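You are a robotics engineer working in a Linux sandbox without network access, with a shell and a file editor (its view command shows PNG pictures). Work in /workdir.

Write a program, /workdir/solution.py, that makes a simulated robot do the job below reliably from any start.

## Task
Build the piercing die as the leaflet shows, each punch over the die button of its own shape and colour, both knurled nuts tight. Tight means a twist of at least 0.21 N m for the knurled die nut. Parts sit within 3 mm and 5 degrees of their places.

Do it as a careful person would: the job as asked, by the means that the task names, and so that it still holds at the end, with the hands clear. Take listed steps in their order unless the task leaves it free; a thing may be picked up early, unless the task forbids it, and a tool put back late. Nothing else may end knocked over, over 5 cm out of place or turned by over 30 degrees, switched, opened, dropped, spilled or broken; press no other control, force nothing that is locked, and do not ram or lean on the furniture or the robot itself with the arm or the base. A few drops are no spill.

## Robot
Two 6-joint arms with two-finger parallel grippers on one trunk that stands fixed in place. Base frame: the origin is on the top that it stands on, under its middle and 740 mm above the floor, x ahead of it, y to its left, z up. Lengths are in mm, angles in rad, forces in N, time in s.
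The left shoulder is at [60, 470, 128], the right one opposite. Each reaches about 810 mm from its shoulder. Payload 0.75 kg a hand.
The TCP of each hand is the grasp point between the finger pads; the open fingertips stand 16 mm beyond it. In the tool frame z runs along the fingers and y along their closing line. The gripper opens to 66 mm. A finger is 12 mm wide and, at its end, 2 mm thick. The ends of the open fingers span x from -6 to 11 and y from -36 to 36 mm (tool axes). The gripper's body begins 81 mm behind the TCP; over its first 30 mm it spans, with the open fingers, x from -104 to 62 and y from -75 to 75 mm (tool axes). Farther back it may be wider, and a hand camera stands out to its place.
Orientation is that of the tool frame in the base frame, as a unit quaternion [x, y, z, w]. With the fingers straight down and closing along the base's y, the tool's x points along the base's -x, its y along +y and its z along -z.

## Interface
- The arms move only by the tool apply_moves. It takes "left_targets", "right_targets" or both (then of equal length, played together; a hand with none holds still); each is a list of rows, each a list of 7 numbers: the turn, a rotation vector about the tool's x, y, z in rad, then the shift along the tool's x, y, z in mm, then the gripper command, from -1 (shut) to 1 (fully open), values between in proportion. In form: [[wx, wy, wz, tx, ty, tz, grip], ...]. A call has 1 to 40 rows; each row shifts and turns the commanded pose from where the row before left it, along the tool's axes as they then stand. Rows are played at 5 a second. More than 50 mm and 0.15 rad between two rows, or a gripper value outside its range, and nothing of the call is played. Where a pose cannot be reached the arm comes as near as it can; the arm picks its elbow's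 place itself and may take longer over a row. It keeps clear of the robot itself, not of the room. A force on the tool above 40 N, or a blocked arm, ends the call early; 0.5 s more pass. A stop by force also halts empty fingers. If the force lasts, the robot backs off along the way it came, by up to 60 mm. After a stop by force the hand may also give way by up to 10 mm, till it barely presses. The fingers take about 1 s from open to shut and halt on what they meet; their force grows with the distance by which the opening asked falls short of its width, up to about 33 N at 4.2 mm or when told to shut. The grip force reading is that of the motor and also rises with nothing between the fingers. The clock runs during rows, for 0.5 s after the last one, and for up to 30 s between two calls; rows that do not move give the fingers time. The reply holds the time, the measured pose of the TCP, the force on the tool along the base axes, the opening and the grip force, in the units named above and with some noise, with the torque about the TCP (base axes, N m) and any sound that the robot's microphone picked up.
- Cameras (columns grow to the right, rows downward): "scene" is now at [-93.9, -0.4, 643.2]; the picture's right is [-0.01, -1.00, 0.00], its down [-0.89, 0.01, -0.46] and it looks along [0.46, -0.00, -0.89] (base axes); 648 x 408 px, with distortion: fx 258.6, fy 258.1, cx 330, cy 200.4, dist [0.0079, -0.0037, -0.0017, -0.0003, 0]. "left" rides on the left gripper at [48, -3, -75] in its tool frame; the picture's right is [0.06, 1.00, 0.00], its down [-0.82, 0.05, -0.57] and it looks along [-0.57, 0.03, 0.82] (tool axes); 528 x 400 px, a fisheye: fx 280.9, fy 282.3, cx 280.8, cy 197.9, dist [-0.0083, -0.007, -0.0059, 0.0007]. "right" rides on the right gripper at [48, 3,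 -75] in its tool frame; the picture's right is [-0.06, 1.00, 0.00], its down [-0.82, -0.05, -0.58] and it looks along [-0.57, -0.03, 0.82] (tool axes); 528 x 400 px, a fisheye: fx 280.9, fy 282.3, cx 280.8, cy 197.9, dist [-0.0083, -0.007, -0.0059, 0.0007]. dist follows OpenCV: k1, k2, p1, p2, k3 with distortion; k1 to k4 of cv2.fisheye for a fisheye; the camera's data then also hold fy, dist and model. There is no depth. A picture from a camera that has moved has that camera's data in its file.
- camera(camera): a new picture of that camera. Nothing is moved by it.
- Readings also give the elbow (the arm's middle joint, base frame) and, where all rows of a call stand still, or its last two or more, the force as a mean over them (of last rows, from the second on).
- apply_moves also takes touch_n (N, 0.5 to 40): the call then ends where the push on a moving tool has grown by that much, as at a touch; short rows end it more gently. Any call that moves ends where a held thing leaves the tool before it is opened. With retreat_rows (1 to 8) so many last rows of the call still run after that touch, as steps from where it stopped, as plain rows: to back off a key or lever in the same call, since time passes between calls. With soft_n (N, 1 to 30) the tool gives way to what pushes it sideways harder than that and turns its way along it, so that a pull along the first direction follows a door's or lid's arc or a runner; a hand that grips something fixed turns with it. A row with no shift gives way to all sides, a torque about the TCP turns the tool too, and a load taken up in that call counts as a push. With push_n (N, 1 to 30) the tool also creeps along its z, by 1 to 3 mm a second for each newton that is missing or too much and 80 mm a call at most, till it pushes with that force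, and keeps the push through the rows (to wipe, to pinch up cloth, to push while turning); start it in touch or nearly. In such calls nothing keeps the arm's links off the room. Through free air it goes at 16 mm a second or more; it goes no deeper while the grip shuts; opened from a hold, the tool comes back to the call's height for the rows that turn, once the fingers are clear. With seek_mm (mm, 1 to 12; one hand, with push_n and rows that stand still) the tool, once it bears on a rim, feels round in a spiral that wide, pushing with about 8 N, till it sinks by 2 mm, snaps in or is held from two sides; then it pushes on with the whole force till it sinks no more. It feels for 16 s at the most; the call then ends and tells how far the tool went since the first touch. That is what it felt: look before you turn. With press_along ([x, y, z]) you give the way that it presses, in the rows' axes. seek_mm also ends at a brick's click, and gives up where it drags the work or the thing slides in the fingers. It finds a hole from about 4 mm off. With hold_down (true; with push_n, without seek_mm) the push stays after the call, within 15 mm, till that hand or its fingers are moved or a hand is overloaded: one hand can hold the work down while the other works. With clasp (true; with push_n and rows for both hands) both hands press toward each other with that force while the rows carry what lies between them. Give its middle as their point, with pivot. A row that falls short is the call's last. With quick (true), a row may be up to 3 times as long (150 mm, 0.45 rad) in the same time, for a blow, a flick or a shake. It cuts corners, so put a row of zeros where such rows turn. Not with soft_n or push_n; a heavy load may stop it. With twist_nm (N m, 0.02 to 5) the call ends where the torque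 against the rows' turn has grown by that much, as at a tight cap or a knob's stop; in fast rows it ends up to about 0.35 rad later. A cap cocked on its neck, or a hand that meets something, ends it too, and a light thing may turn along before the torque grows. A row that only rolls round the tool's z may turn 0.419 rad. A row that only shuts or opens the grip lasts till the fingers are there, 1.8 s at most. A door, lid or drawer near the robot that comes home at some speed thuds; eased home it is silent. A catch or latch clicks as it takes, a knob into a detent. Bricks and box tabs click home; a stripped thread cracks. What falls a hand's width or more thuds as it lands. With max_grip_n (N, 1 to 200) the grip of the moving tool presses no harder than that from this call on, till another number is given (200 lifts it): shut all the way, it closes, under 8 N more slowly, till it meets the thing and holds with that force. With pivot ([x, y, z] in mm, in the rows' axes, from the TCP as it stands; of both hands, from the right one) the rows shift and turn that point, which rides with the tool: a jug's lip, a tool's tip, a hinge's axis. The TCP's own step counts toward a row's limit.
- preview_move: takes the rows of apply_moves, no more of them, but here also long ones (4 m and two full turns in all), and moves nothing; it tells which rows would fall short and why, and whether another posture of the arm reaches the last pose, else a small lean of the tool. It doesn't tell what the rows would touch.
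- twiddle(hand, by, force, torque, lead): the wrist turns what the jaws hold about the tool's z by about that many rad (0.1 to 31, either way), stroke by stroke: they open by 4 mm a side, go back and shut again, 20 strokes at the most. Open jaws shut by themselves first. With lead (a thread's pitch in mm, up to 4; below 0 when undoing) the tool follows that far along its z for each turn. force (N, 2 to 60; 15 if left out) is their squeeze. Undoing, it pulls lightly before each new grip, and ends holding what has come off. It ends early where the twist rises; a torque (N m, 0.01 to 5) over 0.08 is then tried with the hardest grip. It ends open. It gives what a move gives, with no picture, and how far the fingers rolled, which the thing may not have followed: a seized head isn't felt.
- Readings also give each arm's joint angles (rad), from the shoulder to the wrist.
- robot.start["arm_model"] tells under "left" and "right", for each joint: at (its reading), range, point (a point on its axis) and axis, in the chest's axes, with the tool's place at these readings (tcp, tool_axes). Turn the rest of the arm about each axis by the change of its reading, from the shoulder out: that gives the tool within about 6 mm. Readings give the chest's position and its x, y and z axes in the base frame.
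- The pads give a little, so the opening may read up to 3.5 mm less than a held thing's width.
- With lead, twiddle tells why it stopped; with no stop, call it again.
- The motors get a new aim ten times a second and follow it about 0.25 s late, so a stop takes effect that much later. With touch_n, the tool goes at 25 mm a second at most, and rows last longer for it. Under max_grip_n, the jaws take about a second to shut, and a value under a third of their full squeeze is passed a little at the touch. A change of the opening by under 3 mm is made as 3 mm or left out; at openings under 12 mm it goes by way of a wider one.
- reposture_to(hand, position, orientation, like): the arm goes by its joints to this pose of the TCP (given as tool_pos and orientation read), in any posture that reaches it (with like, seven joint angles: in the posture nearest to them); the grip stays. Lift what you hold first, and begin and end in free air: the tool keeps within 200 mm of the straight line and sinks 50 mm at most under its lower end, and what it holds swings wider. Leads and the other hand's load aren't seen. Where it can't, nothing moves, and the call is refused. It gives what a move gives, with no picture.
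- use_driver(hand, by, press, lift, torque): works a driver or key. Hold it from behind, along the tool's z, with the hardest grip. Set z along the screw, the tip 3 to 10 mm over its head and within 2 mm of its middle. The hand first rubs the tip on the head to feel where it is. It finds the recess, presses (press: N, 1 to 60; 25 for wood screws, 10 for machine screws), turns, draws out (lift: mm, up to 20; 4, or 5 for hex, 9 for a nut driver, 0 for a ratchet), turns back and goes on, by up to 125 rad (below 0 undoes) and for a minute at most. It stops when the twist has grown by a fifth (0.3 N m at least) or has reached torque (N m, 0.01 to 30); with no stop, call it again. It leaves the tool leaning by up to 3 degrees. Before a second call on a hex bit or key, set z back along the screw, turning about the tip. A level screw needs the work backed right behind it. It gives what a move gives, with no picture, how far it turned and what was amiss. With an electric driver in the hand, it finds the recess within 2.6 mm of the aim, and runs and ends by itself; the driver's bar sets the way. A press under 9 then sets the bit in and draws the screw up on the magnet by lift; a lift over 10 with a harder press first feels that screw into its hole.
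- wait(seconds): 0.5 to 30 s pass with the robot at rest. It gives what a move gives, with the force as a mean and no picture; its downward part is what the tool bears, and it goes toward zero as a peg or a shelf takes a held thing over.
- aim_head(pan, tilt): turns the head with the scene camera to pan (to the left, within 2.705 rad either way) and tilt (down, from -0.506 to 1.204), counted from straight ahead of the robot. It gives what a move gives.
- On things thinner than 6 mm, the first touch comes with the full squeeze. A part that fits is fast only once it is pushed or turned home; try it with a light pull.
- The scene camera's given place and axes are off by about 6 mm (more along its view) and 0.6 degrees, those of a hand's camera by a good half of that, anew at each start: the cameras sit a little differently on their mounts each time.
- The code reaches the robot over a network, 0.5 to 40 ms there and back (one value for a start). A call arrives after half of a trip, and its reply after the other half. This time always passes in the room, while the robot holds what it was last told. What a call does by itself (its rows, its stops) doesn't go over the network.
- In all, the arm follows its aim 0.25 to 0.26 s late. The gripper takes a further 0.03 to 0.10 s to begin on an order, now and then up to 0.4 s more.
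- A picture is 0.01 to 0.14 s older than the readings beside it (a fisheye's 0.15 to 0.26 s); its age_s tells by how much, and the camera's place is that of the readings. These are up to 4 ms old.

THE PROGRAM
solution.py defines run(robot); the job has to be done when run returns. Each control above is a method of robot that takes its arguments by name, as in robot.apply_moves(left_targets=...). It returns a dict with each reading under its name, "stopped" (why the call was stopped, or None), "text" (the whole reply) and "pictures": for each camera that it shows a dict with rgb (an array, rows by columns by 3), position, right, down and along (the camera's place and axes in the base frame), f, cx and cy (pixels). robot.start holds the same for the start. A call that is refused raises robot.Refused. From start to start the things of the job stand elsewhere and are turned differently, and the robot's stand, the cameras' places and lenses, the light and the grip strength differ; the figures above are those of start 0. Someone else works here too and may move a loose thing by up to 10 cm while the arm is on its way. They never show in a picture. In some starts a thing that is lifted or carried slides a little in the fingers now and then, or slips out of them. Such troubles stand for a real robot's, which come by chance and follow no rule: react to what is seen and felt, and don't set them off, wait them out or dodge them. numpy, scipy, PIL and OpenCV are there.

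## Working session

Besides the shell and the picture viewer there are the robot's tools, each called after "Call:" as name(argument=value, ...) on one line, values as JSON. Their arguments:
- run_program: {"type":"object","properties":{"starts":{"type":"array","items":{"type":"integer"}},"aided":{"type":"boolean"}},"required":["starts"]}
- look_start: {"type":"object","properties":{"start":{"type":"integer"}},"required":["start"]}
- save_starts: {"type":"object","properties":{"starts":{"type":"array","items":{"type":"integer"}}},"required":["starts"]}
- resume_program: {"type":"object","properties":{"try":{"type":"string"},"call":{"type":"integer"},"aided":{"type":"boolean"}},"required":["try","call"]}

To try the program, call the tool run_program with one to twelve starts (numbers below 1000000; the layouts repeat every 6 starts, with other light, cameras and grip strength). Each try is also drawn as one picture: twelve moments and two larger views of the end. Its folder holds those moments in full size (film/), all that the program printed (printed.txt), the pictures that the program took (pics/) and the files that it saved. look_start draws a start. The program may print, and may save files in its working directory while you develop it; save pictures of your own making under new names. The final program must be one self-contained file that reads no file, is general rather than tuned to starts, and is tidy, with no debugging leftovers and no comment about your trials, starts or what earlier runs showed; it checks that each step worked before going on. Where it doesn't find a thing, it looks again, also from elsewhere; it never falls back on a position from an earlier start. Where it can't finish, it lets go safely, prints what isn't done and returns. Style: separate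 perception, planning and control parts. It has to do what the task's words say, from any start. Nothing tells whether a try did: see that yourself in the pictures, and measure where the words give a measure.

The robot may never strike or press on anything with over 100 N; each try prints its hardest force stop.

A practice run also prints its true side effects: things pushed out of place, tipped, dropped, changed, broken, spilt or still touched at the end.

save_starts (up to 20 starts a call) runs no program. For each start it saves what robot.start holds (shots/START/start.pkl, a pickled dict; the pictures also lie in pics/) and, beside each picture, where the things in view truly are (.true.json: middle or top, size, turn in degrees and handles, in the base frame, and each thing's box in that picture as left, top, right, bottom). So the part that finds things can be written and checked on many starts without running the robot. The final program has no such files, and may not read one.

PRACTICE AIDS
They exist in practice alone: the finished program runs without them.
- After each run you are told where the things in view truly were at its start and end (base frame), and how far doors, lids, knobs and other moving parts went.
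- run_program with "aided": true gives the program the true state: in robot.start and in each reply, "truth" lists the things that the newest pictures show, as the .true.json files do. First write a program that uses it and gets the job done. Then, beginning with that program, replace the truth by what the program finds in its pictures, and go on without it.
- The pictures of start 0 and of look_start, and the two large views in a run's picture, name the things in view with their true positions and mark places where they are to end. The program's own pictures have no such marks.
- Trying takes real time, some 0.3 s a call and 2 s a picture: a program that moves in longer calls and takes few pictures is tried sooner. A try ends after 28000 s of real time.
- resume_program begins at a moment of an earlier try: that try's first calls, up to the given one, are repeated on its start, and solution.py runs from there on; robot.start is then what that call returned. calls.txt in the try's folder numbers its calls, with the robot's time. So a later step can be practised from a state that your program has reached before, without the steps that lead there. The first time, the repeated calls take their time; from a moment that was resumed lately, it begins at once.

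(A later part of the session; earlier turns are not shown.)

View /workdir/pics/m.png

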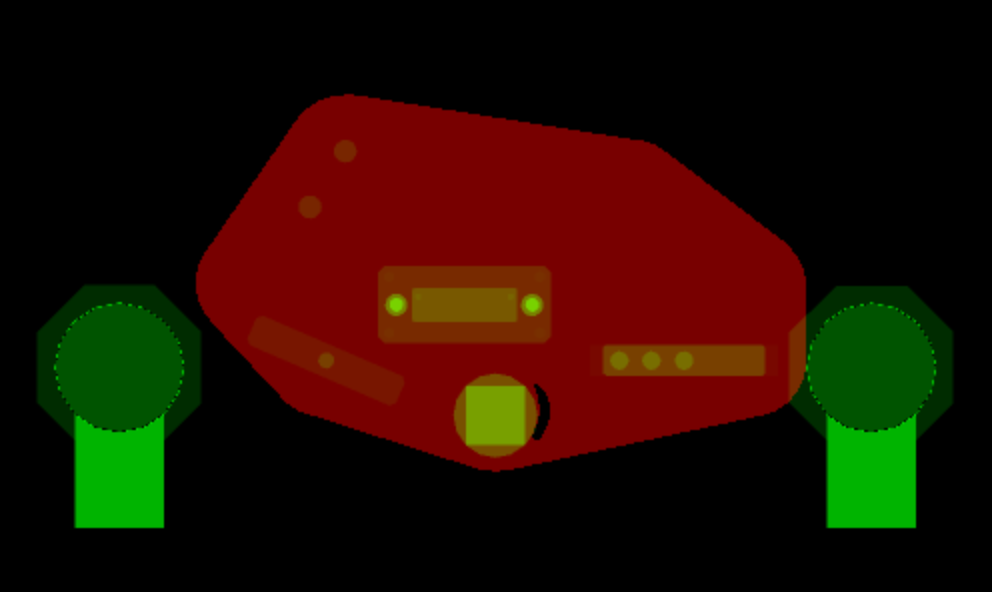

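```bash
cd /workdir && wc -l src/*.py && cat src/00_head.py src/10_shapes.py
```

```text
   129 src/00_head.py
   345 src/10_shapes.py
   234 src/20_perception.py
   205 src/25_survey.py
   213 src/30_arm.py
   254 src/35_world.py
   297 src/40_planning.py
   295 src/50_control.py
   385 src/55_skills.py
   233 src/60_job.py
  2590 total
"""Assemble the piercing die with two soft arms, guided by their cameras.

Lengths are in mm and angles in rad.  A pose is a 4 x 4 matrix, a twist is a
shift followed by a rotation vector.  The die's frame has x along the base
(round station at -x, cross station at +x), the stripper pins at -y and its
origin on the table.

Sections: geometry, part models, perception, arm model, planning, control, job.
"""
from collections import Counter, namedtuple
from contextlib import suppress
from functools import cached_property, lru_cache
from itertools import islice, permutations, product

import cv2
import numpy as np
from scipy.ndimage import gaussian_filter1d
from scipy.spatial import ConvexHull

DEG = np.pi / 180
UP = np.array([0.0, 0.0, 1.0])


class Setback(Exception):
    """A step did not work out; it may be tried again."""


# ================================================================= geometry

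def frame(rotation=None, position=(0, 0, 0)):
    pose = np.eye(4)
    if rotation is not None:
        pose[:3, :3] = rotation
    pose[:3, 3] = position
    return pose


def rotation_of(vector):
    return cv2.Rodrigues(np.array(vector, float))[0]


def vector_of(rotation):
    skew = np.array([rotation[2, 1] - rotation[1, 2], rotation[0, 2] - rotation[2, 0],
                     rotation[1, 0] - rotation[0, 1]]) / 2
    sine, cosine = np.linalg.norm(skew), (np.trace(rotation) - 1) / 2
    if sine > 1e-4:
        return skew / sine * np.arctan2(sine, cosine)
    return skew if cosine > 0 else cv2.Rodrigues(np.array(rotation))[0].ravel()


def nearest_rotation(matrix):
    left, _, right = np.linalg.svd(matrix)
    return left @ right


def quaternion_rotation(quaternion):
    axis, sine = np.array(quaternion[:3], float), np.linalg.norm(quaternion[:3])
    return rotation_of(axis * 2 * np.arctan2(sine, quaternion[3]) / max(sine, 1e-12))


def rotation_quaternion(rotation):
    vector = vector_of(rotation)
    angle = np.linalg.norm(vector)
    return [*(vector * np.sin(angle / 2) / max(angle, 1e-12)).tolist(), float(np.cos(angle / 2))]


def shift(x=0.0, y=0.0, z=0.0):
    return frame(position=(x, y, z))


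def turn(x=0.0, y=0.0, z=0.0):
    return frame(rotation_of((x, y, z)))


def planar(x, y, yaw=0.0, z=0.0):
    return frame(rotation_of((0, 0, yaw)), (x, y, z))


def invert(pose):
    return frame(pose[:3, :3].T, -pose[:3, :3].T @ pose[:3, 3])


def carry(pose, points):
    return np.asarray(points, float) @ pose[:3, :3].T + pose[:3, 3]


def from_twist(twist):
    return frame(rotation_of(twist[3:]), twist[:3])


def to_twist(pose):
    return np.r_[pose[:3, 3], vector_of(pose[:3, :3])]


def about(pivot, twist):
    """The motion that applies a twist in the axes of a pivot frame."""
    return pivot @ from_twist(twist) @ invert(pivot)


def adjoint(pose):
    """Maps small twists from a frame's own axes to its parent's."""
    rotation, (x, y, z) = pose[:3, :3], pose[:3, 3]
    matrix = np.zeros((6, 6))
    matrix[:3, :3] = matrix[3:, 3:] = rotation
    matrix[:3, 3:] = np.array([[0, -z, y], [z, 0, -x], [-y, x, 0]]) @ rotation
    return matrix


def heading(pose):
    """The turn about the vertical, read from the y axis so that a lean does not matter."""
    return np.arctan2(-pose[0, 1], pose[1, 1])


def tilt(pose):
    return np.arccos(np.clip(pose[2, 2], -1, 1))


def wrap(angle, period=2 * np.pi):
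    return (angle + period / 2) % period - period / 2


def distance(first, second):
    return float(np.linalg.norm(first[:3, 3] - second[:3, 3]))


def spread(across, up, lean, yaw):
    """Covariance of a twist from its standard deviations."""
    return np.diag(np.array([across, across, up, lean, lean, yaw]) ** 2 + 1e-10)


# ============================================================== part models

BASE_TOP, BLOCK_TOP, PIN_TOP = 22.0, 35.0, 50.0
STATION_X = {'round': -34.0, 'diamond': 0.0, 'cross': 34.0}
PILLAR_X, STUD_X, PIN_X, PIN_Y = 85.0, 58.0, 58.0, -10.0
BEVEL = 0.6
TIP_X, TIP_Z = 3.4, 16.0


def rectangle(length, width, corner=0.0, x=0.0, y=0.0):
    a, b = length / 2, width / 2
    half = [(a, corner - b), (a, b - corner), (a - corner, b), (corner - a, b)] if corner \
        else [(a, -b), (a, b)]
    return np.vstack([half, -np.array(half)]) + (x, y)


def polygon(diameter, sides, x=0.0, y=0.0, phase=0.0):
    angles = phase + np.arange(sides) * 2 * np.pi / sides
    return np.c_[np.cos(angles), np.sin(angles)] * diameter / 2 + (x, y)


def cross(span, arm, x=0.0):
    a, b = span / 2, arm / 2
    half = [(a, -b), (a, b), (b, b), (b, a), (-b, a), (-b, b)]
    return np.vstack([half, -np.array(half)]) + (x, 0)


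Solid = namedtuple('Solid', 'normals offsets centre radius corners')
Edges = namedtuple('Edges', 'points tangents rises labels')


def convex(corners):
    """The convex solid that has these corners."""
    corners = np.asarray(corners, float)
    planes = np.unique(np.round(ConvexHull(corners).equations, 5) + 0.0, axis=0)
    centre = (corners.min(0) + corners.max(0)) / 2
    return Solid(planes[:, :3], -planes[:, 3], centre, np.linalg.norm(corners - centre, axis=1).max(), corners)


class Shape:
    """The visible edges of a thing, true to within its roughness, and the convex solids that it fills."""

    def __init__(self, spacing=1.5, most_per_line=200, roughness=0.0):
        self.spacing, self.most_per_line, self.roughness = spacing, most_per_line, roughness
        self.pieces, self.rods, self.solids = [], [], []

    def _add(self, points, tangents, rise, label):
        count = len(points)
        self.pieces.append(Edges(points, tangents, np.full(count, float(rise)), np.full(count, label)))

    def line(self, start, end, rise=0.0, label='edge'):
        """A straight edge; rise is the height of a parallel edge that may be taken for it."""
        start, end = np.array(start, float), np.array(end, float)
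        length = np.linalg.norm(end - start)
        count = int(np.clip((length - 2) / self.spacing, 1, self.most_per_line))
        along = (1 + (length - 2) * (np.arange(count) + 0.5) / count) / length
        self._add(start + along[:, None] * (end - start),
                  np.tile((end - start) / length, (count, 1)), rise, label)

    def outline(self, corners, z, rise=0.0, label='edge'):
        for start, end in zip(corners, np.roll(corners, -1, 0)):
            self.line((*start, z), (*end, z), rise, label)

    def rim(self, diameter, z, x=0.0, y=0.0, rise=0.0, label='edge'):
        count = max(12, int(np.pi * diameter / self.spacing))
        ring = polygon(2, count)
        self._add(np.c_[ring * diameter / 2 + (x, y), np.full(count, z)],
                  np.c_[-ring[:, 1], ring[:, 0], np.zeros(count)], rise, label)

    def fill(self, corners, low, high):
        self.hull([(*corner, z) for corner in corners for z in (low, high)])

    def hull(self, corners):
        self.solids.append(convex(corners))

    def block(self, corners, low, high, uprights=True, label='edge'):
        self.outline(corners, high, label=label)
        self.outline(corners, low, high - low, label)
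        self.fill(corners, low, high)
        for corner in corners if uprights else ():
            self.line((*corner, low), (*corner, high), label=label)

    def plate(self, length, width, corner, height):
        """A slab with cut corners and a bevel round its top."""
        top = rectangle(length - 2 * BEVEL, width - 2 * BEVEL, corner)
        self.outline(top, height)
        self.outline(rectangle(length, width, corner), 1.5, height)
        self.fill(top, 0, height - BEVEL)

    def rod(self, diameter, low, high, x=0.0, y=0.0, top=None, foot=None, label='edge'):
        """A cylinder; top and foot are the diameters of its end faces, 0 if they don't show."""
        top, foot = (diameter if end is None else end for end in (top, foot))
        if top:
            self.rim(top, high, x, y, label=label)
        if foot:
            self.rim(foot, low, x, y, high - low, label)
        self.rods.append((x, y, diameter / 2, low, high, label))
        self.fill(polygon(diameter, 16, x, y), low, high)

    def station(self, kind, z, x=0.0, play=0.0):
        """The opening that a punch goes through."""
        if kind == 'round':
            self.rim(14.8 + play, z, x, label=kind)
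        elif kind == 'diamond':
            self.outline(polygon(18.6 + 1.4 * play, 4, x), z, label=kind)
        else:
            self.outline(cross(16.7 + play, 8.2 + play, x), z, label=kind)

    @cached_property
    def fixed_edges(self):
        return Edges(*(np.concatenate(column) for column in zip(*self.pieces)))

    def edges(self, eye):
        """All edges, with the outlines of the cylinders as they look from eye."""
        pieces = [self.fixed_edges]
        for x, y, radius, low, high, label in self.rods:
            away = max(np.hypot(eye[0] - x, eye[1] - y), 1.001 * radius)
            bearing = np.arctan2(eye[1] - y, eye[0] - x)
            heights = np.arange(low + 1.5, high - 1, self.spacing)
            count = len(heights)
            for angle in bearing + np.arccos(radius / away) * np.array([-1, 1]):
                foot = (x + radius * np.cos(angle), y + radius * np.sin(angle))
                pieces.append(Edges(np.c_[np.tile(foot, (count, 1)), heights], np.tile(UP, (count, 1)),
                                    np.zeros(count), np.full(count, label)))
        return Edges(*(np.concatenate(column) for column in zip(*pieces)))

    @cached_property
    def corners(self):
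        return np.vstack([solid.corners for solid in self.solids])

    @cached_property
    def bounds(self):
        return self.corners.min(0), self.corners.max(0)

    @property
    def middle(self):
        return np.mean(self.bounds, 0)

    @property
    def height(self):
        return self.bounds[1][2]

    @property
    def core(self):
        """Points along the shape's longest way through."""
        size = np.ptp(self.corners, axis=0)
        return self.middle + np.outer(np.linspace(-0.42, 0.42, 10), size * (size == size.max()))


def base_shape():
    shape = Shape(2.0)
    shape.plate(216.6, 96.2, 7.7, BASE_TOP)
    for x in STATION_X.values():
        shape.outline(rectangle(25.9, 25.9, x=x), BASE_TOP, label='pocket')
    for side in (-1, 1):
        shape.rim(17, BASE_TOP, side * PILLAR_X, label='bore')
        shape.block(rectangle(13.3, 41.5, x=side * 58.2), BASE_TOP, BLOCK_TOP)
        shape.rim(5.7, PIN_TOP - 0.4, side * PIN_X, PIN_Y, label='pin')
        shape.fill(polygon(7, 8, side * PIN_X, PIN_Y), BLOCK_TOP, PIN_TOP - 0.4)
        for y in (-35.1, 35.1):
            shape.block(polygon(12.6, 6, side * 94.2, y, np.pi / 2), BASE_TOP, BASE_TOP + 2, False, 'bolt')
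    return shape


def rack_shape():
    shape = Shape(2.0)
    shape.plate(202, 39.4, 3.0, 33)
    for side in (-1, 1):
        shape.block(rectangle(16, 38, x=side * 109), 0, 4, False)
    return shape


def pillar_shape():
    shape = Shape()
    shape.rod(15.9, 1.5, 99.6, top=0)
    shape.rim(15.9, 99.6, rise=2)
    shape.rim(13.8, 101.4)
    shape.fill(polygon(13.8, 12), 0, 101.4)
    return shape


def button_shape(kind):
    shape = Shape(1.2)
    shape.block(rectangle(24.2, 24.2), 0.4, 19)
    shape.station(kind, 19, play=-0.8)
    return shape


def stripper_shape():
    shape = Shape(1.5, 36)
    shape.plate(132.3, 42, 3.7, 10)
    for kind, x in STATION_X.items():
        shape.station(kind, 9.8, x, -0.8)
    for side in (-1, 1):
        shape.rim(8.3, 9.8, side * PIN_X, PIN_Y, label='pin')
    return shape


def spring_shape():
    shape = Shape(1.2, roughness=0.4)
    shape.rod(26.6, 1.8, 43.3)
    shape.rim(16.2, 43.3, label='bore')
    return shape


def punch_plate_shape():
    shape = Shape(1.5, 44)
    shape.plate(202.3, 40, 5.6, 12)
    for kind, x in STATION_X.items():
        shape.station(kind, 12.4, x, 0.6)
    for side in (-1, 1):
        shape.rim(16.2, 11.6, side * PILLAR_X, label='bore')
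        shape.rod(7.6, 12, 46.5, side * STUD_X, top=6, foot=0, label='stud')
    return shape


def punch_shape(kind):
    shape = Shape(1.0)
    shape.rod(22, 40, 50, top=21.5)
    if kind == 'round':
        shape.rod(13, 0, 40, top=0, label='shank')
    else:
        shape.block(polygon(16.1, 4) if kind == 'diamond' else rectangle(15, 6.4), 0, 40, label='shank')
    if kind == 'cross':
        shape.block(rectangle(6.4, 15), 0, 40, label='shank')
    return shape


def shoe_shape():
    shape = Shape(1.2, 36)
    shape.plate(202.3, 40, 5.6, 12)
    for side in (-1, 1):
        shape.rim(16.2, 11.3, side * PILLAR_X, label='bore')
        shape.rim(9.2, 11.3, side * STUD_X, label='bore')
    shape.rod(18.4, 12, 31.5)
    shape.rim(16.8, 32.6)
    return shape


def nut_shape():
    shape = Shape(1.2, roughness=0.15)
    shape.rod(27.4, 7.5, 19)
    shape.rim(8.6, 19, label='bore')
    shape.rod(18, 0, 7.5, top=0)
    return shape


def robot_shape(shoulders):
    """The head's pole and the feet of the arms."""
    shape = Shape()
    shape.fill(polygon(104, 16), 0, 40)
    shape.fill(rectangle(72, 72), 0, 80)
    shape.hull([(x, y, 0) for x in (-26, 26) for y in (-24, 24)]
               + [(x, y, 400) for x in (-120, -45) for y in (-20, 20)])
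    for x, y, _ in shoulders:
        shape.fill(rectangle(204, 204, 58, x, y), 0, 22)
        shape.fill(polygon(160, 16, x, y), 0, 170)
        shape.fill(rectangle(150, 110, x=x - 125, y=y), 0, 90)
    return shape


@lru_cache(maxsize=128)
def finger_shape(gap):
    """Both fingers in the tool's frame; the solids are a little oversize."""
    shape = Shape()
    for side in (-1, 1):
        def at(x, y, z):
            return (x + TIP_X, side * (y + gap / 2), z)
        shape.line(at(2, 0, 16), at(-5, 0, 16.4))
        shape.line(at(-5, 0, 16.4), at(-25.5, 5.6, -40))
        shape.line(at(4.9, 1.7, 16), at(12, 17.5, -20))
        shape.hull([at(x, y, 17) for x in (-6, 6) for y in (-0.5, 2.7)]
                   + [at(x, y, -22) for x in (-20, 13.5) for y in (3.2, 19.5)]
                   + [at(x, y, -38) for x in (-26, 17) for y in (4.8, 23)])
        shape.hull([at(x, y, -38) for x in (-26, 20) for y in (4.8, 24)]
                   + [at(x, y, z) for x in (-31, 30) for y in (5.5, 27) for z in (-46, -62)])
    return shape


def toppled(degrees, height, spin=0.0):
    """The pose of a part that has fallen over, with the middle of its foot at that height."""
    return shift(z=height) @ turn(y=degrees * DEG) @ turn(z=spin * DEG)


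# turns: how many equal positions a kind has about its upright axis, 0 for any.
# closings: in how many directions the jaws can close on it, 0 for any.
# width: how wide it is where the fingers take it.  tips: how high above its foot they may end, the best first.
# falls: how it may come to lie.  reversible: whether either end may be its top.
class Kind(namedtuple('Kind', 'name shape tint turns closings width tips mass falls reversible',
                      defaults=(0, (), 0, (), False))):
    @property
    def long(self):
        return self.closings == 2

    @property
    def tall(self):
        return self.tips[0] > 20

    @property
    def keyed(self):
        """Whether it is round where it is held, yet fits only when turned the right way."""
        return bool(self.turns) and not self.closings


BASE = Kind('die base', base_shape(), 'light', 1, 0)
RACK = Kind('rack', rack_shape(), 'cream', 2, 0)
PILLAR = Kind('pillar', pillar_shape(), 'metal', 0, 0, 16, (52, 68, 84), 0.15, [toppled(90, 8)], True)
STRIPPER = Kind('stripper', stripper_shape(), 'bronze', 1, 2, 42, (2,), 0.2)
SPRING = Kind('spring', spring_shape(), 'red', 0, 0, 27, (27,), 0.05, [toppled(90, 13.5)], True)
PLATE = Kind('punch plate', punch_plate_shape(), 'light', 1, 2, 40, (2.2,), 0.3)
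SHOE = Kind('top shoe', shoe_shape(), 'blue', 2, 2, 40, (2.2,), 0.3)
NUT = Kind('nut', nut_shape(), 'dark', 0, 0, 27.5, (4,), 0.04, [toppled(90, 13.8), toppled(180, 19)])
STATION_TINTS = {'round': 'yellow', 'diamond': 'dark', 'cross': 'blue'}
PUNCH_FALLS = {'round': [toppled(84, 6.8)], 'diamond': [toppled(83, 6.1, 45)],
               'cross': [toppled(85.5, 7.9), toppled(85.5, 8.1, 45)]}
BUTTONS = {name: Kind(name + ' button', button_shape(name), tint, 4, 4, 24, (8.5,), 0.05, [toppled(90, 12)], True)
           for name, tint in STATION_TINTS.items()}
PUNCHES = {name: Kind(name + ' punch', punch_shape(name), tint, 0 if name == 'round' else 4, 0, 22, (42,), 0.05,
                      PUNCH_FALLS[name]) for name, tint in STATION_TINTS.items()}
RACK_SOCKETS = [shift(x, 0, 5) for x in (-81, -41, 0, 41, 81)]

# place: where a part ends, in the die's frame.  entry: how far above that it first engages.
# release: how far above that it is let go, to be pressed or screwed home.  doubt: how well the place is known.
Seat = namedtuple('Seat', 'kind place entry release doubt', defaults=(0, 1))
SIDES = (-1, 1)
STEPS = [
    [Seat(PILLAR, shift(side * PILLAR_X, 0, 4), 18) for side in SIDES],
    [Seat(BUTTONS[name], shift(x, 0, 12), 10, 4) for name, x in STATION_X.items()],
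    [Seat(STRIPPER, shift(0, 0, BLOCK_TOP), 15)],
    [Seat(SPRING, shift(side * PILLAR_X, 0, BASE_TOP), 83) for side in SIDES],
    [Seat(PLATE, shift(0, 0, 67), 38)],
    [Seat(PUNCHES[name], shift(x, 0, 39), 40) for name, x in STATION_X.items()],
    [Seat(SHOE, shift(0, 0, 89), 24)],
    [Seat(NUT, shift(side * STUD_X, 0, 101), 12, 9) for side in SIDES],
]

# Twists are read from the wrist's motor, so they include its own friction.
STIFF_TWIST, LEAST_TWIST, SNUG_TWIST, FIRM_TWIST = 0.3, 0.33, 0.36, 0.43
# The nuts are done up in turn, so that the shoe stays level: the one most of its way, the other until it
# bears and back a little, then both hard.  run: how far a nut is turned at most.  ease: how far back again.
Tightening = namedtuple('Tightening', 'seat twist run ease', defaults=(FIRM_TWIST, 90, 0))
FIRST_NUT, SECOND_NUT = STEPS[-1]
TIGHTENINGS = [Tightening(FIRST_NUT, SNUG_TWIST, 27, 3.5), Tightening(SECOND_NUT, SNUG_TWIST, ease=3.5),
               Tightening(FIRST_NUT), Tightening(SECOND_NUT), Tightening(FIRST_NUT)]
```

```bash
cd /workdir && cat src/40_planning.py
```

```text
# ================================================================= planning

OPEN_GAP = 66.0
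DOWN = turn(y=np.pi)
FINGER_SECTIONS = np.array([(16, -1.6, 8.4, 0, 2.5), (-22, -16, 16.5, 3.7, 19), (-38, -22, 20, 5.3, 23),
                            (-46, -27, 33, 5.5, 27), (-70, -27, 33, 5.5, 27)])
HAND_BOXES = [((-33, 33), (-76, 76), (-115, -70)), ((-38, 38), (-40, 40), (-235, -115)),
              ((38, 66), (-14, 14), (-100, -68)), ((-104, -33), (-30, 30), (-125, -81))]
TRANSIT_MARGIN, TRANSIT_HEADROOM, TRANSIT_FLOOR = 14, 22, 55


def hand_at(place, lean=0.0):
    """The tool's pose with its fingertips at place, pointing down and leaning about their closing line."""
    return place @ DOWN @ turn(y=lean) @ shift(-TIP_X, 0, -TIP_Z)


def looking_at(point, reach, yaw, lean=0.0):
    """The tool's pose that shows a point from that far off, in the part of the picture free of fingers."""
    axes = planar(0, 0, yaw) @ DOWN @ turn(y=lean)
    return shift(*point) @ axes @ shift(reach * np.sin(0.3) - 48, 0, 75 - reach * np.cos(0.3))


def between(start, end, stride=25.0, swing=0.12):
    """Evenly spaced poses from just after start to end."""
    vector = vector_of(start[:3, :3].T @ end[:3, :3])
    count = int(max(1, np.ceil(distance(start, end) / stride), np.ceil(np.linalg.norm(vector) / swing)))
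    return [frame(start[:3, :3] @ rotation_of(vector * share), start[:3, 3] + share * (end - start)[:3, 3])
            for share in np.arange(1, count + 1) / count]


def box_points(spans, spacing):
    axes = [np.linspace(low, high, int(np.ceil((high - low) / spacing)) + 1) for low, high in spans]
    points = np.stack(np.meshgrid(*axes, indexing='ij'), -1).reshape(-1, 3)
    return points[((points == points.min(0)) | (points == points.max(0))).any(1)]


@lru_cache(maxsize=64)
def hand_points(gap):
    """Points on the outside of the hand, in the tool's frame."""
    points = [box_points(spans, 12) for spans in HAND_BOXES]
    for z in np.arange(16, -70, -4.0):
        x0, x1, y0, y1 = (np.interp(-z, -FINGER_SECTIONS[:, 0], column) for column in FINGER_SECTIONS.T[1:])
        for side in SIDES:
            points.append(box_points(((x0, x1), (y0 + gap / 2, y1 + gap / 2), (z, z)), 6) * (1, side, 1))
    return np.vstack(points)


def load_points(kind, held):
    """Points on the outside of a held part, in the tool's frame."""
    return carry(held, np.vstack([kind.shape.fixed_edges.points[::3], kind.shape.corners]))


def pole_gap(points):
    """How near some points come to the head's pole, which leans back."""
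    ahead = points[:, 0] - 24 + 0.12 * np.maximum(points[:, 2] - 80, 0)
    return np.hypot(np.maximum(ahead, 0), np.maximum(np.abs(points[:, 1]) - 23, 0)).min()


class Chart:
    """How high things stand above each spot of the table."""

    FINE = 2

    def __init__(self, bodies):
        self.heights = np.zeros(np.multiply(GRID.shape[:2], self.FINE), np.uint8)
        solids = [carry(pose, solid.corners) for shape, pose in bodies for solid in shape.solids]
        for corners in sorted(solids, key=lambda corners: corners[:, 2].max()):
            if corners[:, 2].max() < 255:
                paint(self.heights, cells(corners)[:, ::-1] * self.FINE, round(corners[:, 2].max()))
        self._grown = {}

    def shortfall(self, points, margin):
        """By how much some points would have to rise to clear all that lies within margin of them."""
        if margin not in self._grown:
            self._grown[margin] = cv2.dilate(self.heights, disc(round(margin / CELL * self.FINE)))
        at = np.clip(np.round(cells(points) * self.FINE).astype(int), 0, np.subtract(self.heights.shape, 1))
        return float((self._grown[margin][at[:, 0], at[:, 1]] - points[:, 2]).max())

    def lift(self, pose, points):
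        """How far to raise the tool from pose for it to travel freely, also over parts that have been moved."""
        points = carry(pose, points)
        return max(0.0, self.shortfall(points, TRANSIT_MARGIN) + TRANSIT_HEADROOM, TRANSIT_FLOOR - points[:, 2].min())


def posture(calibration, target, spare=0.1):
    """The joints that put the tool at target with so much of their ranges to spare, or None."""
    kinematics = calibration.kinematics
    if kinematics.stretch(target) > 0.985:
        return None
    joints = calibration.solve(target, kinematics.seed(target))
    if joints is None or np.abs(joints[3]) > 1.3 or joints[4] < 0.2:
        return None
    return joints if (joints > kinematics.limits[:, 0] + spare).all() and (joints < kinematics.limits[:, 1] - spare).all() else None


def drawn_in(calibration, pose, stretch=0.96):
    """The pose, moved toward the shoulder until the arm needs no more than that share of its length."""
    kinematics = calibration.kinematics
    inward = (kinematics.shoulder - pose[:3, 3]) * (1, 1, 0)
    for _ in range(30):
        if kinematics.stretch(pose) > stretch:
            pose = shift(*(0.015 * inward)) @ pose
    return pose


def swing(calibration, postures):
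    """The tool's poses as the joints go evenly through some postures."""
    poses = []
    for start, end in zip(postures, postures[1:]):
        count = int(np.ceil(np.abs((end - start) / (0.055, 0.06, 0.07, 0.1, 0.1, 0.11)).max() + 1e-6))
        poses += [calibration.pose(start + (end - start) * k / count) for k in range(1, count + 1)]
    return poses


def routes(calibration, start, target, chart, points):
    """Ways for the tool from start to target: straight up, across by the joints, straight down."""
    clear = [shift(z=chart.lift(pose, points)) @ pose for pose in (start, target)]
    room = min(25, min(pole_gap(carry(pose, points)) for pose in (start, target)) - 2)
    for detour, (rise, stretch) in product((0, 70, 140), ((0, 0.985), (25, 0.96), (55, 0.96), (95, 0.96), (25, 0.85),
                                                         (70, 0.85), (70, 0.75), (130, 0.8))):
        top = max(pose[2, 3] for pose in clear) + rise
        raised = [drawn_in(calibration, shift(x=detour * (pose[0, 3] < 150), z=top - pose[2, 3] if rise else 0) @ pose, stretch)
                  for pose in clear]
        postures = [posture(calibration, pose, spare) for pose, spare in zip(raised, (0, 0.1))]
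        if any(joints is None for joints in postures):
            continue
        across = between(clear[0], raised[0]) + swing(calibration, postures) + between(raised[1], clear[1])
        swept = [carry(pose, points) for pose in across]
        if all(chart.shortfall(at, TRANSIT_MARGIN - 3) < 6 - TRANSIT_HEADROOM and pole_gap(at) > room for at in swept):
            poses = [start, *between(start, clear[0], 15), *across, *between(clear[1], target, 15)]
            yield [pose for before, pose in zip(poses, poses[1:]) if not np.allclose(before, pose, atol=2e-3)] or [target]


# A leg carries a part to goal; hold is the tool's pose in the part's frame.
Leg = namedtuple('Leg', 'side hold goal final cost')
BEARINGS = 24
LEANS = np.array([0, *(side * lean for lean in (10, 20, 30, 40, 50, 90, 130, 140) for side in SIDES)]) * DEG
RELAY_COST = 7.0
HOVER = 70


def grip_opening(kind):
    return kind.width + 12


def hold_of(kind, bearing, lean, tips):
    """The tool's pose in a part's frame.  Fingers that lean take it higher up and reach past its axis."""
    aslant = abs(np.sin(lean))
    place = planar(0, 0, bearing * 2 * np.pi / BEARINGS, tips + 4 * aslant + 3 * max(0, -np.cos(lean)))
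    return hand_at(place, lean) @ shift(z=4 * aslant ** 4)


class Planner:
    """Chooses arm and grasp for a part, and a stop on the table if no single grasp will do."""

    def __init__(self, calibrations, kind, others, table_top):
        self.calibrations, self.kind, self.table_top = calibrations, kind, table_top
        self.chart = Chart(others)
        self.hand = hand_points(grip_opening(kind))
        self.frontier = GRID[table_top][:, 0].max() + 20
        bearings = range(0, BEARINGS, BEARINGS // kind.closings if kind.closings else 1)
        self.holds = {grasp: hold_of(kind, *grasp) for grasp in product(bearings, LEANS, kind.tips)}

    def cost(self, side, pose, hold):
        """How awkward it is for an arm to hold the part like that at pose; inf if it can't."""
        calibration, tool = self.calibrations[side], pose @ hold
        slant = np.arccos(np.clip(-tool[2, 2], -1, 1))
        if slant > 53 * DEG or abs(tool[2, 1]) > 0.1 or calibration.kinematics.stretch(tool) > 0.975:
            return np.inf
        points = carry(tool, self.hand)
        gap = pole_gap(points)
        if gap < 12 or self.chart.shortfall(points, 1.5) > -1:
            return np.inf
        loaded = np.vstack([self.hand, load_points(self.kind, invert(hold))])
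        clear = shift(z=self.chart.lift(tool, loaded)) @ tool
        if posture(calibration, clear) is None:
            return np.inf
        joints = posture(calibration, tool)
        if joints is None:
            return np.inf
        flange, pivots, _ = calibration.kinematics.chain(joints)
        column = np.linalg.norm((carry(flange, self.hand) - pivots[0])[:, :2], axis=1).min()
        gap = min(gap, pole_gap(np.linspace(pivots[2], pivots[4], 12)) - 30)
        tight = sum(cost for margin, cost in ((4, 3), (7, 1), (12, 0.4)) if self.chart.shortfall(points, margin) > 0)
        sideways = np.hypot(*(carry(invert(pose), carry(tool, (48, 0, -75)))[:2]))
        return (tight + (slant / (20 * DEG)) ** 2 + (max(0, calibration.kinematics.stretch(clear) - 0.86) / 0.06) ** 2
                + (max(0, 35 - gap) / 12) ** 2 + (max(0, 45 - sideways) / 12) ** 2 + 0.03 * joints[5] ** 2
                + (max(0, 120 - column) / 8) ** 2 + 2 * joints[3] ** 2
                + (max(0, points[:, 0].max() - self.frontier) / 25) ** 2)

    def table(self, pose, steepest=np.pi):
        """The cost of every grasp on the part at pose."""
        costs = {(side, bearing, lean, tips): 0.5 * self.kind.tips.index(tips) + self.cost(side, pose, hold)
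                 for side, ((bearing, lean, tips), hold) in product(self.calibrations, self.holds.items())
                 if abs(lean) <= steepest}
        return {grasp: cost for grasp, cost in costs.items() if np.isfinite(cost)}

    def legs(self, takes, goal, puts, final):
        """All legs that join a way of taking the part with a way of putting it at goal, the best first."""
        period = BEARINGS // self.kind.turns if self.kind.turns else 1
        best = {}
        for (side, bearing, *rest), cost in puts.items():
            key = (side, bearing % period, *rest)
            best[key] = min(best.get(key, (np.inf, 0)), (cost, bearing))
        legs = []
        for (side, bearing, *rest), cost in takes.items():
            if (side, bearing % period, *rest) in best:
                more, ending = best[(side, bearing % period, *rest)]
                spin = turn(z=(ending - bearing) * 2 * np.pi / BEARINGS)
                legs.append(Leg(side, self.holds[(bearing, *rest)], goal @ spin, final, cost + more))
        return sorted(legs, key=lambda leg: leg.cost)

    def spots(self, yaws, count, rest=np.eye(4)):
        """Free places on the table, in easy reach of both arms, where the part could be put."""
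        footprint = load_points(self.kind, rest) * (1, 1, 0)
        spots = []
        for x, y, yaw in product(range(90, 360, 15), range(-300, 301, 15), yaws):
            spot = planar(x, y, yaw)
            points = carry(spot, footprint)
            rows, columns = np.round(cells(points)).astype(int).T
            if self.chart.shortfall(points, 12) <= 0 and self.table_top[rows, columns].mean() > 0.9:
                reach = max(distance(spot, frame(position=calibration.kinematics.shoulder))
                            for calibration in self.calibrations.values())
                crowding = sum(30 for margin in (20, 30) if self.chart.shortfall(points, margin) > 0)
                spots.append((reach + crowding + max(0, 120 - pole_gap(points)), spot))
        chosen = []
        for _, spot in sorted(spots, key=lambda pair: pair[0]):
            if len(chosen) < count and all(distance(spot, other) > 50 or abs(heading(invert(other) @ spot)) > 0.3
                                           for other in chosen):
                chosen.append(spot)
        return [spot @ rest for spot in chosen]

    def resting_places(self, side, hold):
        """Where an arm can put down the part that it holds: standing if that can be done, else lying."""
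        places = []
        for rest in [np.eye(4), *self.kind.falls[:1]]:
            spots = self.spots(np.arange(12) * np.pi / 6, 60, rest)
            if rest[2, 2] < 0.9:
                spots = [spot @ turn(z=heading(hold) + half) for spot in spots for half in (0, np.pi)]
            costs = [self.cost(side, spot, hold) for spot in spots]
            places += [spots[k] for k in np.argsort(costs)[:3] if np.isfinite(costs[k])]
        return places

    def way_to(self, leg, pose, start, rise):
        """A way from start down to the part, if there is one and it leads on to the leg's goal; else None."""
        calibration = self.calibrations[leg.side]
        loaded = np.vstack([hand_points(round(self.kind.width)), load_points(self.kind, invert(leg.hold))])
        hover = drawn_in(calibration, shift(z=HOVER) @ pose @ leg.hold, 0.975)
        there, onward = (next(routes(calibration, first, last, self.chart, points), None) for first, last, points in (
            (start, hover, hand_points(66)), (hover, shift(z=rise) @ leg.goal @ leg.hold, loaded)))
        return there + between(hover, pose @ leg.hold) if there and onward else None

    def choose(self, pose, goal, passable, shunned=()):
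        """The best leg that is passable and unlike the shunned ones, or None."""
        def like(leg, others):
            return sum(leg.side == other.side and leg.final == other.final
                       and np.linalg.norm(to_twist(invert(leg.hold) @ other.hold)[3:]) < 0.2 for other in others)

        def rank(leg):
            return leg.cost + 0.75 * like(leg, shunned) ** 2

        barred = []
        for thorough, patience in ((False, 12), (True, 50)):
            for leg in sorted(self.plan(pose, goal, thorough), key=rank):
                if len(barred) < patience and not like(leg, barred):
                    if passable(leg):
                        return leg
                    barred.append(leg)
        return None

    def plan(self, pose, goal, thorough):
        """First legs for getting the part from pose to goal; unless thorough, only the promising sorts of them."""
        legs = self.legs(self.table(pose, 0), goal, self.table(goal, 0), True)
        if legs and legs[0].cost < 0.7 and not thorough:
            return legs
        takes, puts = self.table(pose), self.table(goal, 0 if self.kind is NUT else np.pi)
        legs = self.legs(takes, goal, puts, True)
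        relay = RELAY_COST * (2 if self.kind.shape.height > 2 * self.kind.width else 1)
        first, last = heading(pose), heading(goal)
        yaws = [first + share * wrap(last - first) for share in (0.5, 0.25, 0.75)] if self.kind.long else [last]
        for spot in self.spots(yaws, 3) if thorough or not legs or legs[0].cost > relay - 2 else ():
            stops = self.table(spot)
            for onward in self.legs(stops, goal, puts, True)[:1]:
                legs += [leg._replace(cost=leg.cost + relay + onward.cost) for leg in self.legs(takes, spot, stops, False)]
        if tilt(pose) > 0.3 and (thorough or len(legs) < 3):
            legs += self.turnings(takes, self.kind.falls[0] if pose[2, 2] < -0.9 else pose)
        return legs

    def turnings(self, takes, lying):
        """Legs that lay a fallen part where and how it can be stood up from."""
        legs = []
        for spot in self.spots(np.arange(6) * np.pi / 3, 12, shift(*-lying[:2, 3]) @ lying):
            for onward in sorted(self.table(spot, 1).values())[:1]:
                legs += [leg._replace(cost=leg.cost + 4 * RELAY_COST + onward)
                         for leg in self.legs(takes, spot, self.table(spot), False)]
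        return legs
```

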